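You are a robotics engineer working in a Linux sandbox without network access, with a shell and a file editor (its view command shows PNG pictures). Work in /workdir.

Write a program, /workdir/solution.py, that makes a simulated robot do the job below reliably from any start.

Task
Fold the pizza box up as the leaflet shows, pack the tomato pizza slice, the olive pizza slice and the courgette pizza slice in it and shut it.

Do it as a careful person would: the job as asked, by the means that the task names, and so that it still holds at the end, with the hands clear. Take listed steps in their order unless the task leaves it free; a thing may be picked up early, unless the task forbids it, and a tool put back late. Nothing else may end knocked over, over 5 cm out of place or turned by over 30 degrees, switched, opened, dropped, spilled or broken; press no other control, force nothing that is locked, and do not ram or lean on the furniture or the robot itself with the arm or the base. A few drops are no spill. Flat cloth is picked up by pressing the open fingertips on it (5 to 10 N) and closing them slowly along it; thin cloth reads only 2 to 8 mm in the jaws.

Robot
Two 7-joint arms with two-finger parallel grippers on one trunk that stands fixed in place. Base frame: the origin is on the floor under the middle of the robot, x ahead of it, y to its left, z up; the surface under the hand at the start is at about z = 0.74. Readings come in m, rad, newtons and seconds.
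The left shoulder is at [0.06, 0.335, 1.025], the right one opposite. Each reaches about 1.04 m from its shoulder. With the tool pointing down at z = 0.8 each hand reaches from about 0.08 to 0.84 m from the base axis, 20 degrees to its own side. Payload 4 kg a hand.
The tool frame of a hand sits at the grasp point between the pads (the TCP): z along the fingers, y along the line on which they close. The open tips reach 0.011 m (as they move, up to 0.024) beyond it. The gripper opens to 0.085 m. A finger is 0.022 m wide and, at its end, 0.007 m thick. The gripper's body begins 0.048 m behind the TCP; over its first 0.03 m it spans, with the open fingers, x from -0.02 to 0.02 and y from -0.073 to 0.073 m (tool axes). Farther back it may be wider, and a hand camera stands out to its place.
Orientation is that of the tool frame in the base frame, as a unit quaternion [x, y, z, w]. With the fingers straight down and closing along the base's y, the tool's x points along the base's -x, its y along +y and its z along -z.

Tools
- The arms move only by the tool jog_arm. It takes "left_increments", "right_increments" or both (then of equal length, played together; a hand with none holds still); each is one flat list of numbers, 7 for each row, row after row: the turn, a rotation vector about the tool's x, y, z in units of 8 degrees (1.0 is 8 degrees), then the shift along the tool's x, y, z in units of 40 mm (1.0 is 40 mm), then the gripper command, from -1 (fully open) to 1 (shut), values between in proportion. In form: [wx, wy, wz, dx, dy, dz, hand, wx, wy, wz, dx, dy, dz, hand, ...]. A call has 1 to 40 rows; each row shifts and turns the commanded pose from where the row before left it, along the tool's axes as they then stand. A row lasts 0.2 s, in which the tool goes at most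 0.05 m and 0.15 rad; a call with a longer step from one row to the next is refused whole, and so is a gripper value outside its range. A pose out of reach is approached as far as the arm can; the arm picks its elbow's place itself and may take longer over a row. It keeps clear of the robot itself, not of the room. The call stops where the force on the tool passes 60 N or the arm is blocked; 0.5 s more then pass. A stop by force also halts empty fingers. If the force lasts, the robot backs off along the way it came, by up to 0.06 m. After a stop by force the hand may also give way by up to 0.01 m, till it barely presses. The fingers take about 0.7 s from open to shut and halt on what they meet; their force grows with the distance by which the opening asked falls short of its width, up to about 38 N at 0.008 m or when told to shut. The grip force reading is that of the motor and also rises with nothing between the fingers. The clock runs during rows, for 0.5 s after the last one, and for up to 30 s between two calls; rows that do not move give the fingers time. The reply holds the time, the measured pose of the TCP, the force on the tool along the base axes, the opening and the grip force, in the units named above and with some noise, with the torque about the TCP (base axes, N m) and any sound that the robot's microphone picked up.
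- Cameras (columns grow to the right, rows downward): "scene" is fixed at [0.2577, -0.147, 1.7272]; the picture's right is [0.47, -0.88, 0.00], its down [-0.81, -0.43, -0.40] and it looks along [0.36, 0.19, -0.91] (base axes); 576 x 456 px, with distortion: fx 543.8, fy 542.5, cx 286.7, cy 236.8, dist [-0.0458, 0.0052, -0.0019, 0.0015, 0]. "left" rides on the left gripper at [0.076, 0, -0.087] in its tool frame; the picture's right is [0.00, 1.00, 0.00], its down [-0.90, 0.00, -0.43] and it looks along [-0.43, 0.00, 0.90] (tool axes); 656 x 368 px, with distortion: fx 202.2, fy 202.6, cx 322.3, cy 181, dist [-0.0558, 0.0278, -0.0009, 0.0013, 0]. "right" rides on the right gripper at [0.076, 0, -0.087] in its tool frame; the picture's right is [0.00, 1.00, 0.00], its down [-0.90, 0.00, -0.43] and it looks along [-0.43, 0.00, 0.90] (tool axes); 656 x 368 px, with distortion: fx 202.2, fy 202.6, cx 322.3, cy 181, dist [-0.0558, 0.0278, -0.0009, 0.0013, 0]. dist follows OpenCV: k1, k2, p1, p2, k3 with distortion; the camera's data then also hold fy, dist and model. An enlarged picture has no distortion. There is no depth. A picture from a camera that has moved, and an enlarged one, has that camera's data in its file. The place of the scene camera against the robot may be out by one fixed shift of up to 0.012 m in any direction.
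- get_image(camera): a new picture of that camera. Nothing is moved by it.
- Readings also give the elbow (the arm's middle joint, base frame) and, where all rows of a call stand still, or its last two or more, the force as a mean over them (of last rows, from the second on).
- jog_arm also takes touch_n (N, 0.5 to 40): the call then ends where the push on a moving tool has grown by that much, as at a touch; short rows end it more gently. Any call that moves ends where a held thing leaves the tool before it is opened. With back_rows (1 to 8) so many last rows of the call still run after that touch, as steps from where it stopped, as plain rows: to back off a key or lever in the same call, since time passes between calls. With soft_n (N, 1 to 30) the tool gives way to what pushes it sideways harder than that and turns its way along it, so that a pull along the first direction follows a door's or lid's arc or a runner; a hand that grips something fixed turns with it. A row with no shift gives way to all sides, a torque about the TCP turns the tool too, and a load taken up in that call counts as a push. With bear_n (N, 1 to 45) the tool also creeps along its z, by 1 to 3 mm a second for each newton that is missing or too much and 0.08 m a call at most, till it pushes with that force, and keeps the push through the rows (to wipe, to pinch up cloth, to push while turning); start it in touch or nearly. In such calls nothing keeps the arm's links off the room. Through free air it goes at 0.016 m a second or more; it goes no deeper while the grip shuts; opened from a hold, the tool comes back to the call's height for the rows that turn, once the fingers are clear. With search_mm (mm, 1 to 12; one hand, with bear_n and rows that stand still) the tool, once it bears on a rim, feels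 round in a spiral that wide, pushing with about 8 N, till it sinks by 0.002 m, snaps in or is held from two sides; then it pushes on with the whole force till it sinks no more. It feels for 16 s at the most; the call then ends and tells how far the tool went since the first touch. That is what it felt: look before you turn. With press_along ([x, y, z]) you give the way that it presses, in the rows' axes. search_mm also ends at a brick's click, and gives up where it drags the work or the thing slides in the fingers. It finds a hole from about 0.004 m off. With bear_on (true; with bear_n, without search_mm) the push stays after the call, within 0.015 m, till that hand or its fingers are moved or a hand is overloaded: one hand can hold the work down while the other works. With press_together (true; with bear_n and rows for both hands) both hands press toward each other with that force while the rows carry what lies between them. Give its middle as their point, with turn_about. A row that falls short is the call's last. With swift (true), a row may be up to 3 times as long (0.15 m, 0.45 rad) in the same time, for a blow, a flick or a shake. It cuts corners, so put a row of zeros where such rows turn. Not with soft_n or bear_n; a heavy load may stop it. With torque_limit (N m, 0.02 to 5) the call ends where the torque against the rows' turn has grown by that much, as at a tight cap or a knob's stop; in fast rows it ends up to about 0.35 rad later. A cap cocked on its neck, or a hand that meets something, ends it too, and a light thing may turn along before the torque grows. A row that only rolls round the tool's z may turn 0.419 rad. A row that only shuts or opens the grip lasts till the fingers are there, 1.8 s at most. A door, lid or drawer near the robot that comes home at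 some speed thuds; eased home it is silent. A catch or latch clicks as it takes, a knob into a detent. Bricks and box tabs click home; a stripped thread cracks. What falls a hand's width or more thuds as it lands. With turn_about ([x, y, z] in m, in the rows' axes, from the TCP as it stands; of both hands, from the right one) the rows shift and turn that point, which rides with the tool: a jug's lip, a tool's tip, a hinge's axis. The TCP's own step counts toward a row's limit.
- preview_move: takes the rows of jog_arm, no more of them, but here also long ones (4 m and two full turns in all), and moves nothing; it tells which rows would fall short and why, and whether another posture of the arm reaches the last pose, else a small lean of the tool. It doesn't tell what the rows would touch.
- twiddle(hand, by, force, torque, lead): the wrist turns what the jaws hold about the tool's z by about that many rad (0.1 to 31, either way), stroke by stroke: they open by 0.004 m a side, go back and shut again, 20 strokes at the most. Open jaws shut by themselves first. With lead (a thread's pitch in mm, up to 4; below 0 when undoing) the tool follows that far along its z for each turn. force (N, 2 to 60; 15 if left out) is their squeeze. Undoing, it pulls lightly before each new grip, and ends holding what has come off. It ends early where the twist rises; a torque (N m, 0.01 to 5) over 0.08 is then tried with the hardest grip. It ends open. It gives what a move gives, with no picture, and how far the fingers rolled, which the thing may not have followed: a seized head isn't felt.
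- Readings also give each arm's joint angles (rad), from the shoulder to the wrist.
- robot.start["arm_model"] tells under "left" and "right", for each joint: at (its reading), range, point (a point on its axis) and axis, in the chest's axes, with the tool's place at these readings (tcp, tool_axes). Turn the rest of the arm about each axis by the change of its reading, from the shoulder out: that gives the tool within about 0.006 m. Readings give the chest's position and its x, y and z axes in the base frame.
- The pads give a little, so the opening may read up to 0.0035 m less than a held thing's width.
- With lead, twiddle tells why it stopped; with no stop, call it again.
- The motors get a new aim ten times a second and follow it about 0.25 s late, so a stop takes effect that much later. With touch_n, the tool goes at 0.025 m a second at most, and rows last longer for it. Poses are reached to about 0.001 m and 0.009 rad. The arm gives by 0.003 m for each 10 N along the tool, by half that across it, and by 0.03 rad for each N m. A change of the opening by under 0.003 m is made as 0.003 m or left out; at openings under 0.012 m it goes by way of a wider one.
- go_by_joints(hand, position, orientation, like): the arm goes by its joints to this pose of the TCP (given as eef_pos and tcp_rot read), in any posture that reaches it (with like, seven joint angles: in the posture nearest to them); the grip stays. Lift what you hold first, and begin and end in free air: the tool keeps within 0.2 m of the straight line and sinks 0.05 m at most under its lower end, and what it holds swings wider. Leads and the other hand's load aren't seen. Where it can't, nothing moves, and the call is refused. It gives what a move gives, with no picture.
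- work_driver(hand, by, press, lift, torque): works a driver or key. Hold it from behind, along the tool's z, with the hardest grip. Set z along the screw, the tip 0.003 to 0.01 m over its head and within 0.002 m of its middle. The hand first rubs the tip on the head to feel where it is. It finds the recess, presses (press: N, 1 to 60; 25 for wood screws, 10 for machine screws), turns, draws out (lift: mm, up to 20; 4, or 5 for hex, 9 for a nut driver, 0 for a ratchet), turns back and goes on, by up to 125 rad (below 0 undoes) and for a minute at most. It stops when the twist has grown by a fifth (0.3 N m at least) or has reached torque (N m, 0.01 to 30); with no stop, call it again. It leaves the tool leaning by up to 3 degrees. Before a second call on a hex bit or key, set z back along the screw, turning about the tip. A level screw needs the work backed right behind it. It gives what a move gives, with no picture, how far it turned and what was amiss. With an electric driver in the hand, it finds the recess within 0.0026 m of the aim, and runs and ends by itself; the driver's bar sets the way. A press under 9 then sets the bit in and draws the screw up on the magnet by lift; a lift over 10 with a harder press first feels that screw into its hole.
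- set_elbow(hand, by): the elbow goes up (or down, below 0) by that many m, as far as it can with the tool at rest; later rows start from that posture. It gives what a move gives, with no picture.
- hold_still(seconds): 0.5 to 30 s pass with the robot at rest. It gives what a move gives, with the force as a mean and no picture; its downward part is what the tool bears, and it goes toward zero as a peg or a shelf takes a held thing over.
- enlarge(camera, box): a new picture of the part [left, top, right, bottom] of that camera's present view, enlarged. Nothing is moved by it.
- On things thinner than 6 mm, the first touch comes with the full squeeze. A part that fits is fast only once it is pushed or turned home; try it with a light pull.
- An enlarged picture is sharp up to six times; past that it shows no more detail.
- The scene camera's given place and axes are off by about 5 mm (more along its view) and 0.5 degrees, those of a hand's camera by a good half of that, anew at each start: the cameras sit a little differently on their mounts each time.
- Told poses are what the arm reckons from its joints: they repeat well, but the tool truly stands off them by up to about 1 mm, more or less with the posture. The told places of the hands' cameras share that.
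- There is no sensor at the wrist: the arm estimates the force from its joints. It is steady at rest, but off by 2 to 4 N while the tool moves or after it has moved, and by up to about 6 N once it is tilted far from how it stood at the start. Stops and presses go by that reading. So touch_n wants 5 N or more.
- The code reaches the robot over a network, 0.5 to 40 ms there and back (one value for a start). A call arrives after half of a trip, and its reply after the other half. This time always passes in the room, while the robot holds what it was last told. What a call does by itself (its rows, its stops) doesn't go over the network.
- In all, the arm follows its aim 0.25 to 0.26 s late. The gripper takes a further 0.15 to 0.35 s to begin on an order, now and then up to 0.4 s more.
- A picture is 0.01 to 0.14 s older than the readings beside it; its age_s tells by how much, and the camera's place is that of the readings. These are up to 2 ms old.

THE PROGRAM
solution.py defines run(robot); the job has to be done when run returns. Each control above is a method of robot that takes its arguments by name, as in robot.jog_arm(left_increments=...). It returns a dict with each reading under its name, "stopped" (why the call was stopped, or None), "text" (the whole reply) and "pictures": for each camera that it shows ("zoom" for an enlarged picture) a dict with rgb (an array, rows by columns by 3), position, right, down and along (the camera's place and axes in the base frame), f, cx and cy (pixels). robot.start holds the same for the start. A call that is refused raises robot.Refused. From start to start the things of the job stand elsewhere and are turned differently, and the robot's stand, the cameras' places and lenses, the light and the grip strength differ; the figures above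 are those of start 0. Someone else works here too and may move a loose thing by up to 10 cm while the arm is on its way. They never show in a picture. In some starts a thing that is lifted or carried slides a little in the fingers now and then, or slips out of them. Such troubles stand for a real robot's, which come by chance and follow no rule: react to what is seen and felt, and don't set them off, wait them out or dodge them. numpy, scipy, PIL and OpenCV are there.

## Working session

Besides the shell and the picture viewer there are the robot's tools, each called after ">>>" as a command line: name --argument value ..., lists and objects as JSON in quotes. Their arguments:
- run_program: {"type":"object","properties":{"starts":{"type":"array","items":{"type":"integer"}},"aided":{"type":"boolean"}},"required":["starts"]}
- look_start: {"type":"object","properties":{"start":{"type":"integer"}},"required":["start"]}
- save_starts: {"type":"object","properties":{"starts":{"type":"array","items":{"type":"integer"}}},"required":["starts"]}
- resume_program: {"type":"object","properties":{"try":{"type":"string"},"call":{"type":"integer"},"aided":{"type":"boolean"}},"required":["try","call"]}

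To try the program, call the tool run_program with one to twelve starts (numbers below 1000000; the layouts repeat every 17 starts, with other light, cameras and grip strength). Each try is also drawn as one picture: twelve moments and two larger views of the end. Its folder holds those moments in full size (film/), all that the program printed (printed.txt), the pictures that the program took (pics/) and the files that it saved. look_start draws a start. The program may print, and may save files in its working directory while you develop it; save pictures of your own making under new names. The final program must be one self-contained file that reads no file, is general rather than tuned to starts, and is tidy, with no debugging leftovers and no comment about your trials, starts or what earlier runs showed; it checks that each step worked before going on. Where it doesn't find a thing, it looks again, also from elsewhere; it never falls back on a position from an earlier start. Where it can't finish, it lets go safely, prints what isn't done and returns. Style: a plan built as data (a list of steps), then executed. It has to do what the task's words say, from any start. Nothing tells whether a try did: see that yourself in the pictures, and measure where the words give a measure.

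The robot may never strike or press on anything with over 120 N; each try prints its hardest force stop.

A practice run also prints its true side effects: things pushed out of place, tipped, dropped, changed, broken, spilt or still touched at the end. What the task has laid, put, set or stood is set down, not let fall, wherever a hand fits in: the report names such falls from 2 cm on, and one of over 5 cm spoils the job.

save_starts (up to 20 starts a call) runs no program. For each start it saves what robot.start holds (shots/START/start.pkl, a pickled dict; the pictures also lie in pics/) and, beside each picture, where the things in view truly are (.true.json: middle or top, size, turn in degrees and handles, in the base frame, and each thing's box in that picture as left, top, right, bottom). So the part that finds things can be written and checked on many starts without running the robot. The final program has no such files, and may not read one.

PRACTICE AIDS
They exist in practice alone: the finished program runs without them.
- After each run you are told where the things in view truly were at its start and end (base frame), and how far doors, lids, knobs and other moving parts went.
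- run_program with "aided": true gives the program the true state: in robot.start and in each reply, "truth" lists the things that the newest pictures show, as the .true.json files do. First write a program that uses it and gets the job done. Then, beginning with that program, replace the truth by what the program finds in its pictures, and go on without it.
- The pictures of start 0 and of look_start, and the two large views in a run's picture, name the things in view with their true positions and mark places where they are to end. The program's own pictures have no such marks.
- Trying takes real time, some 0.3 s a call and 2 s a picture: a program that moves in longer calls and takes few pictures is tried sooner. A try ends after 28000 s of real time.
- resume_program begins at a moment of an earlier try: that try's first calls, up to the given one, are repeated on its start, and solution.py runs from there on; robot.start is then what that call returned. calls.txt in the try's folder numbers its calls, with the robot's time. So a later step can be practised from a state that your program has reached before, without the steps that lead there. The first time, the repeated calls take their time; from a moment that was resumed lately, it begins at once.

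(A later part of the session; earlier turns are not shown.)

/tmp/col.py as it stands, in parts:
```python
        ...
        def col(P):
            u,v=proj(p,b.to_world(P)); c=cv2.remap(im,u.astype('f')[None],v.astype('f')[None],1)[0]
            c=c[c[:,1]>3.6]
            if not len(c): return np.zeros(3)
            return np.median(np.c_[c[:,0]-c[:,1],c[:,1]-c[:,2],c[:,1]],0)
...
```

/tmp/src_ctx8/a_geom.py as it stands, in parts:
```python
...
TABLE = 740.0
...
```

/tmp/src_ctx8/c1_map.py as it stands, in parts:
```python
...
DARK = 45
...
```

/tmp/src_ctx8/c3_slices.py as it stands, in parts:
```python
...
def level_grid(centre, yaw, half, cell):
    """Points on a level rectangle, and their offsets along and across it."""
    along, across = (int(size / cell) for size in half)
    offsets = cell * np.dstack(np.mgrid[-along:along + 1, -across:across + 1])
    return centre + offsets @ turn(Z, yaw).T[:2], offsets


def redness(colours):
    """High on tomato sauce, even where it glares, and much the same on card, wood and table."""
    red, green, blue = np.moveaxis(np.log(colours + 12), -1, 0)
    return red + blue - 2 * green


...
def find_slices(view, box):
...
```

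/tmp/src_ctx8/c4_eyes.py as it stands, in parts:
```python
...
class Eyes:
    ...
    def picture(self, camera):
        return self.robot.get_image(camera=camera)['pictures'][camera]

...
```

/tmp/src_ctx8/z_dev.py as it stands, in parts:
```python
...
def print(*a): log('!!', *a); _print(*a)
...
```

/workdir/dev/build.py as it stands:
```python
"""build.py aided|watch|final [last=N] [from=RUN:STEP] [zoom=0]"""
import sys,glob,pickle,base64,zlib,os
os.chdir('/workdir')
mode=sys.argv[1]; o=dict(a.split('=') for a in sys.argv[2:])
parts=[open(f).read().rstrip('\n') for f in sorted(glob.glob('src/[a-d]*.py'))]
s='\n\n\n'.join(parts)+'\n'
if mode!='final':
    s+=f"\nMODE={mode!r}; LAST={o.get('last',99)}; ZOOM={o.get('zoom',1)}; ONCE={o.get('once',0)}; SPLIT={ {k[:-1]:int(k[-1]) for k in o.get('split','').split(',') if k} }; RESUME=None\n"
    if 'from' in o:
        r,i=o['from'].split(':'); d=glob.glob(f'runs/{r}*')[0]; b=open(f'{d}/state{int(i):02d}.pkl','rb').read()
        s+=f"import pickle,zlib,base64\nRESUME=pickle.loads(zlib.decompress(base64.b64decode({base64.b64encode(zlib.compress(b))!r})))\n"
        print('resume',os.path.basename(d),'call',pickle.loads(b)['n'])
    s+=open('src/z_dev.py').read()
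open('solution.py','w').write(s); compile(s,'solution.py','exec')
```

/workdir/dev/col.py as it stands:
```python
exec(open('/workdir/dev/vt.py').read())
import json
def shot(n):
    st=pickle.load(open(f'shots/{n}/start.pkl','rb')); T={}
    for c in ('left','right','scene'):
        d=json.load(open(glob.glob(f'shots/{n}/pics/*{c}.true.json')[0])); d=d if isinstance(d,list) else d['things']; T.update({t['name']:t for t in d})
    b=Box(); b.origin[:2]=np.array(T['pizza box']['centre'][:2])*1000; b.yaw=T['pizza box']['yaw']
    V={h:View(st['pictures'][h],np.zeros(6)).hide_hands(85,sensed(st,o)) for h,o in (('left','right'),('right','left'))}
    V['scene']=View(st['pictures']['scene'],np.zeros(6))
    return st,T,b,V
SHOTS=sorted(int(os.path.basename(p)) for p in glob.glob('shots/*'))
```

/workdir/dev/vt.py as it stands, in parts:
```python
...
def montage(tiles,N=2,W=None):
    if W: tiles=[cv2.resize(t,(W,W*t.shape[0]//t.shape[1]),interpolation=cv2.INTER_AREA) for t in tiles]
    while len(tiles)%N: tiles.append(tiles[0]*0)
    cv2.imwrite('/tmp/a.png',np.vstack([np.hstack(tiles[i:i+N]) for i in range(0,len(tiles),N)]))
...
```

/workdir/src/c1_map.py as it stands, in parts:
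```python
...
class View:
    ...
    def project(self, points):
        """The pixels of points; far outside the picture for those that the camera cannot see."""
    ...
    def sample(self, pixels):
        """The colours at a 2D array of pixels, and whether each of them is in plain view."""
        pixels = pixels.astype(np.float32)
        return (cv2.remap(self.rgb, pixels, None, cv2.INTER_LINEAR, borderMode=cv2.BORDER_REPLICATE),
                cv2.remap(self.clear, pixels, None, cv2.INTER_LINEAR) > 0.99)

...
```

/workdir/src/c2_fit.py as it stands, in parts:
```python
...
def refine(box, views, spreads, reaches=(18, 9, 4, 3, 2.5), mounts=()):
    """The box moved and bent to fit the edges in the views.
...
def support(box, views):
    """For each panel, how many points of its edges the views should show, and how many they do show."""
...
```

```bash
cd /workdir; cat > /tmp/b4.py <<'E'
exec(open('/workdir/dev/col.py').read())
from multiprocessing import Pool
from itertools import permutations
KS=('tomato','olive','courgette')
def one(n):
    st,T,b,V=shot(n); v=V['right']
    if support(b,[v])[0].sum()>80: refine(b,[v],{},(9,4,3,2.5),[v.mount])
    P={k:np.array(T[k+' pizza slice']['centre'])*1000 for k in KS}
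    vis=[k for k in KS if v.sample(v.project(P[k]+np.array([[(0,0,0),(30,30,0),(-30,30,0),(30,-30,0),(-30,-30,0)]])))[1].all()]
    S=find_slices(v,b); who=[min(KS,key=lambda k:np.linalg.norm((P[k]-s.centre)[:2])) for s in S]; err=[np.linalg.norm((P[k]-s.centre)[:2]) for k,s in zip(who,S)]
    ok=None
    if len(S)==3:
        left=list(range(3)); ok=True
        for k in KS:
            i=max(left,key=lambda i:S[i].likeness[k]); ok&=who[i]==k; left.remove(i)
    return n,len(vis),len(S),np.round(err).astype(int).tolist(),ok,[int(s.centre[2]-TABLE) for s in S],int(np.percentile(v.picture['rgb'][...,0],95))
if __name__=='__main__':
    cv2.setNumThreads(1)
    with Pool(2) as p: R=p.map(one,SHOTS)
    for r in R:
        if r[2]<r[1] or max(r[3],default=0)>9 or r[4] is False or any(z!=12 for z in r[5]) or r[0] in (1023,1025,1033,1015,1017,1021,1030,1029): print(r)
    print(len(R),sum(r[4] is True for r in R))
E
OMP_NUM_THREADS=1 python3 /tmp/b4.py
```

```text
(1, 1, 0, [], None, [], 203)
(7, 3, 3, [4, 3, 3], False, [12, 12, 12], 255)
(1004, 1, 0, [], None, [], 187)
(1005, 3, 3, [10, 10, 10], True, [12, 12, 12], 214)
(1007, 2, 3, [6, 5, 6], False, [12, 12, 12], 200)
(1015, 3, 3, [10, 11, 10], True, [12, 12, 12], 255)
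(1017, 3, 3, [7, 7, 8], True, [12, 12, 12], 255)
(1021, 3, 2, [10, 11], None, [12, 12], 245)
(1023, 3, 2, [7, 9], None, [12, 12], 255)
(1025, 2, 3, [8, 9, 8], True, [12, 12, 12], 254)
(1029, 3, 3, [3, 3, 4], True, [12, 12, 12], 205)
(1030, 2, 2, [11, 10], None, [12, 12], 240)
(1032, 2, 2, [11, 11], None, [12, 12], 231)
(1033, 3, 3, [6, 7, 6], True, [12, 12, 12], 227)
(1038, 1, 0, [], None, [], 217)
57 44
```

```bash
cd /workdir; cat > /tmp/b5.py <<'E'
exec(open('/workdir/dev/col.py').read())
tiles=[]
for n in (7,1021,1023,1015,1017,1007):
    st,T,b,V=shot(n); v=V['right']; refine(b,[v],{},(9,4,3,2.5),[v.mount])
    c=np.array(T['olive pizza slice']['centre'])*1000; c[2]=764
    pts,_=level_grid(c,0,(130,130),0.8); col,clear=v.sample(v.project(pts)); raw=cv2.remap(v.picture['rgb'],np.float32(v.project(pts)),None,1)[...,::-1]
    plain=np.median(redness(v.rgb[v.rgb[...,1]>DARK][::15])); s=np.clip((redness(col)-plain)/0.3,0,1)
    tiles.append(np.vstack([raw,np.uint8(np.dstack([s*255]*3))]))
    print(n,[(np.round(x.centre[:2]).tolist(),{k[0]:round(float(l),2) for k,l in x.likeness.items()}) for x in find_slices(v,b)],[(k,np.round(np.array(T[k+' pizza slice']['centre'][:2])*1000).tolist()) for k in ('tomato','olive','courgette')])
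montage(tiles,6,260)
E
OMP_NUM_THREADS=1 python3 /tmp/b5.py
```

```text
7 [([637.0, -198.0], {'t': 0.0, 'o': -0.0, 'c': 0.01}), ([571.0, -151.0], {'t': -0.14, 'o': 0.2, 'c': -0.27}), ([506.0, -106.0], {'t': 0.0, 'o': 0.0, 'c': -0.01})] [('tomato', [505.0, -109.0]), ('olive', [569.0, -153.0]), ('courgette', [633.0, -197.0])]
1021 [([689.0, -93.0], {'t': 0.13, 'o': -0.0, 'c': -0.13}), ([760.0, -127.0], {'t': -0.13, 'o': 0.28, 'c': -0.43})] [('tomato', [681.0, -99.0]), ('olive', [751.0, -133.0]), ('courgette', [821.0, -166.0])]
1023 [([554.0, -52.0], {'t': -0.0, 'o': -0.0, 'c': 0.01}), ([457.0, -177.0], {'t': 0.03, 'o': 0.0, 'c': -0.03})] [('tomato', [466.0, -178.0]), ('olive', [513.0, -116.0]), ('courgette', [561.0, -54.0])]
1015 [([668.0, -133.0], {'t': 0.13, 'o': -0.01, 'c': -0.11}), ([665.0, -211.0], {'t': -0.05, 'o': 0.17, 'c': -0.28}), ([663.0, -289.0], {'t': 0.01, 'o': -0.01, 'c': 0.01})] [('tomato', [658.0, -135.0]), ('olive', [655.0, -213.0]), ('courgette', [653.0, -291.0])]
1017 [([587.0, -96.0], {'t': -0.14, 'o': 0.22, 'c': -0.3}), ([508.0, -88.0], {'t': 0.05, 'o': 0.01, 'c': -0.07}), ([666.0, -105.0], {'t': 0.0, 'o': 0.01, 'c': -0.02})] [('tomato', [504.0, -94.0]), ('olive', [582.0, -102.0]), ('courgette', [659.0, -110.0])]
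1007 [([574.0, -210.0], {'t': -0.15, 'o': 0.19, 'c': -0.24}), ([511.0, -258.0], {'t': 0.0, 'o': 0.0, 'c': -0.0}), ([636.0, -162.0], {'t': 0.01, 'o': -0.03, 'c': 0.05})] [('tomato', [511.0, -263.0]), ('olive', [573.0, -216.0]), ('courgette', [634.0, -168.0])]
```

View /tmp/a.png

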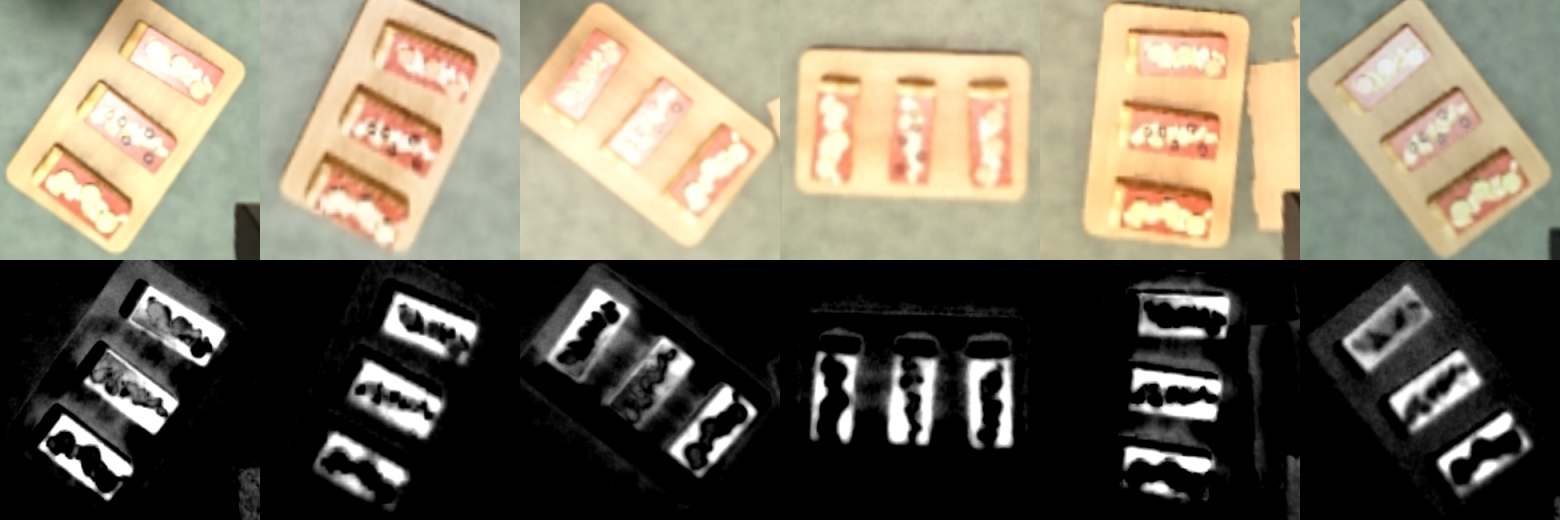

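```bash
cd /workdir; python3 dev/build.py watch
```

```text
(no output)
```

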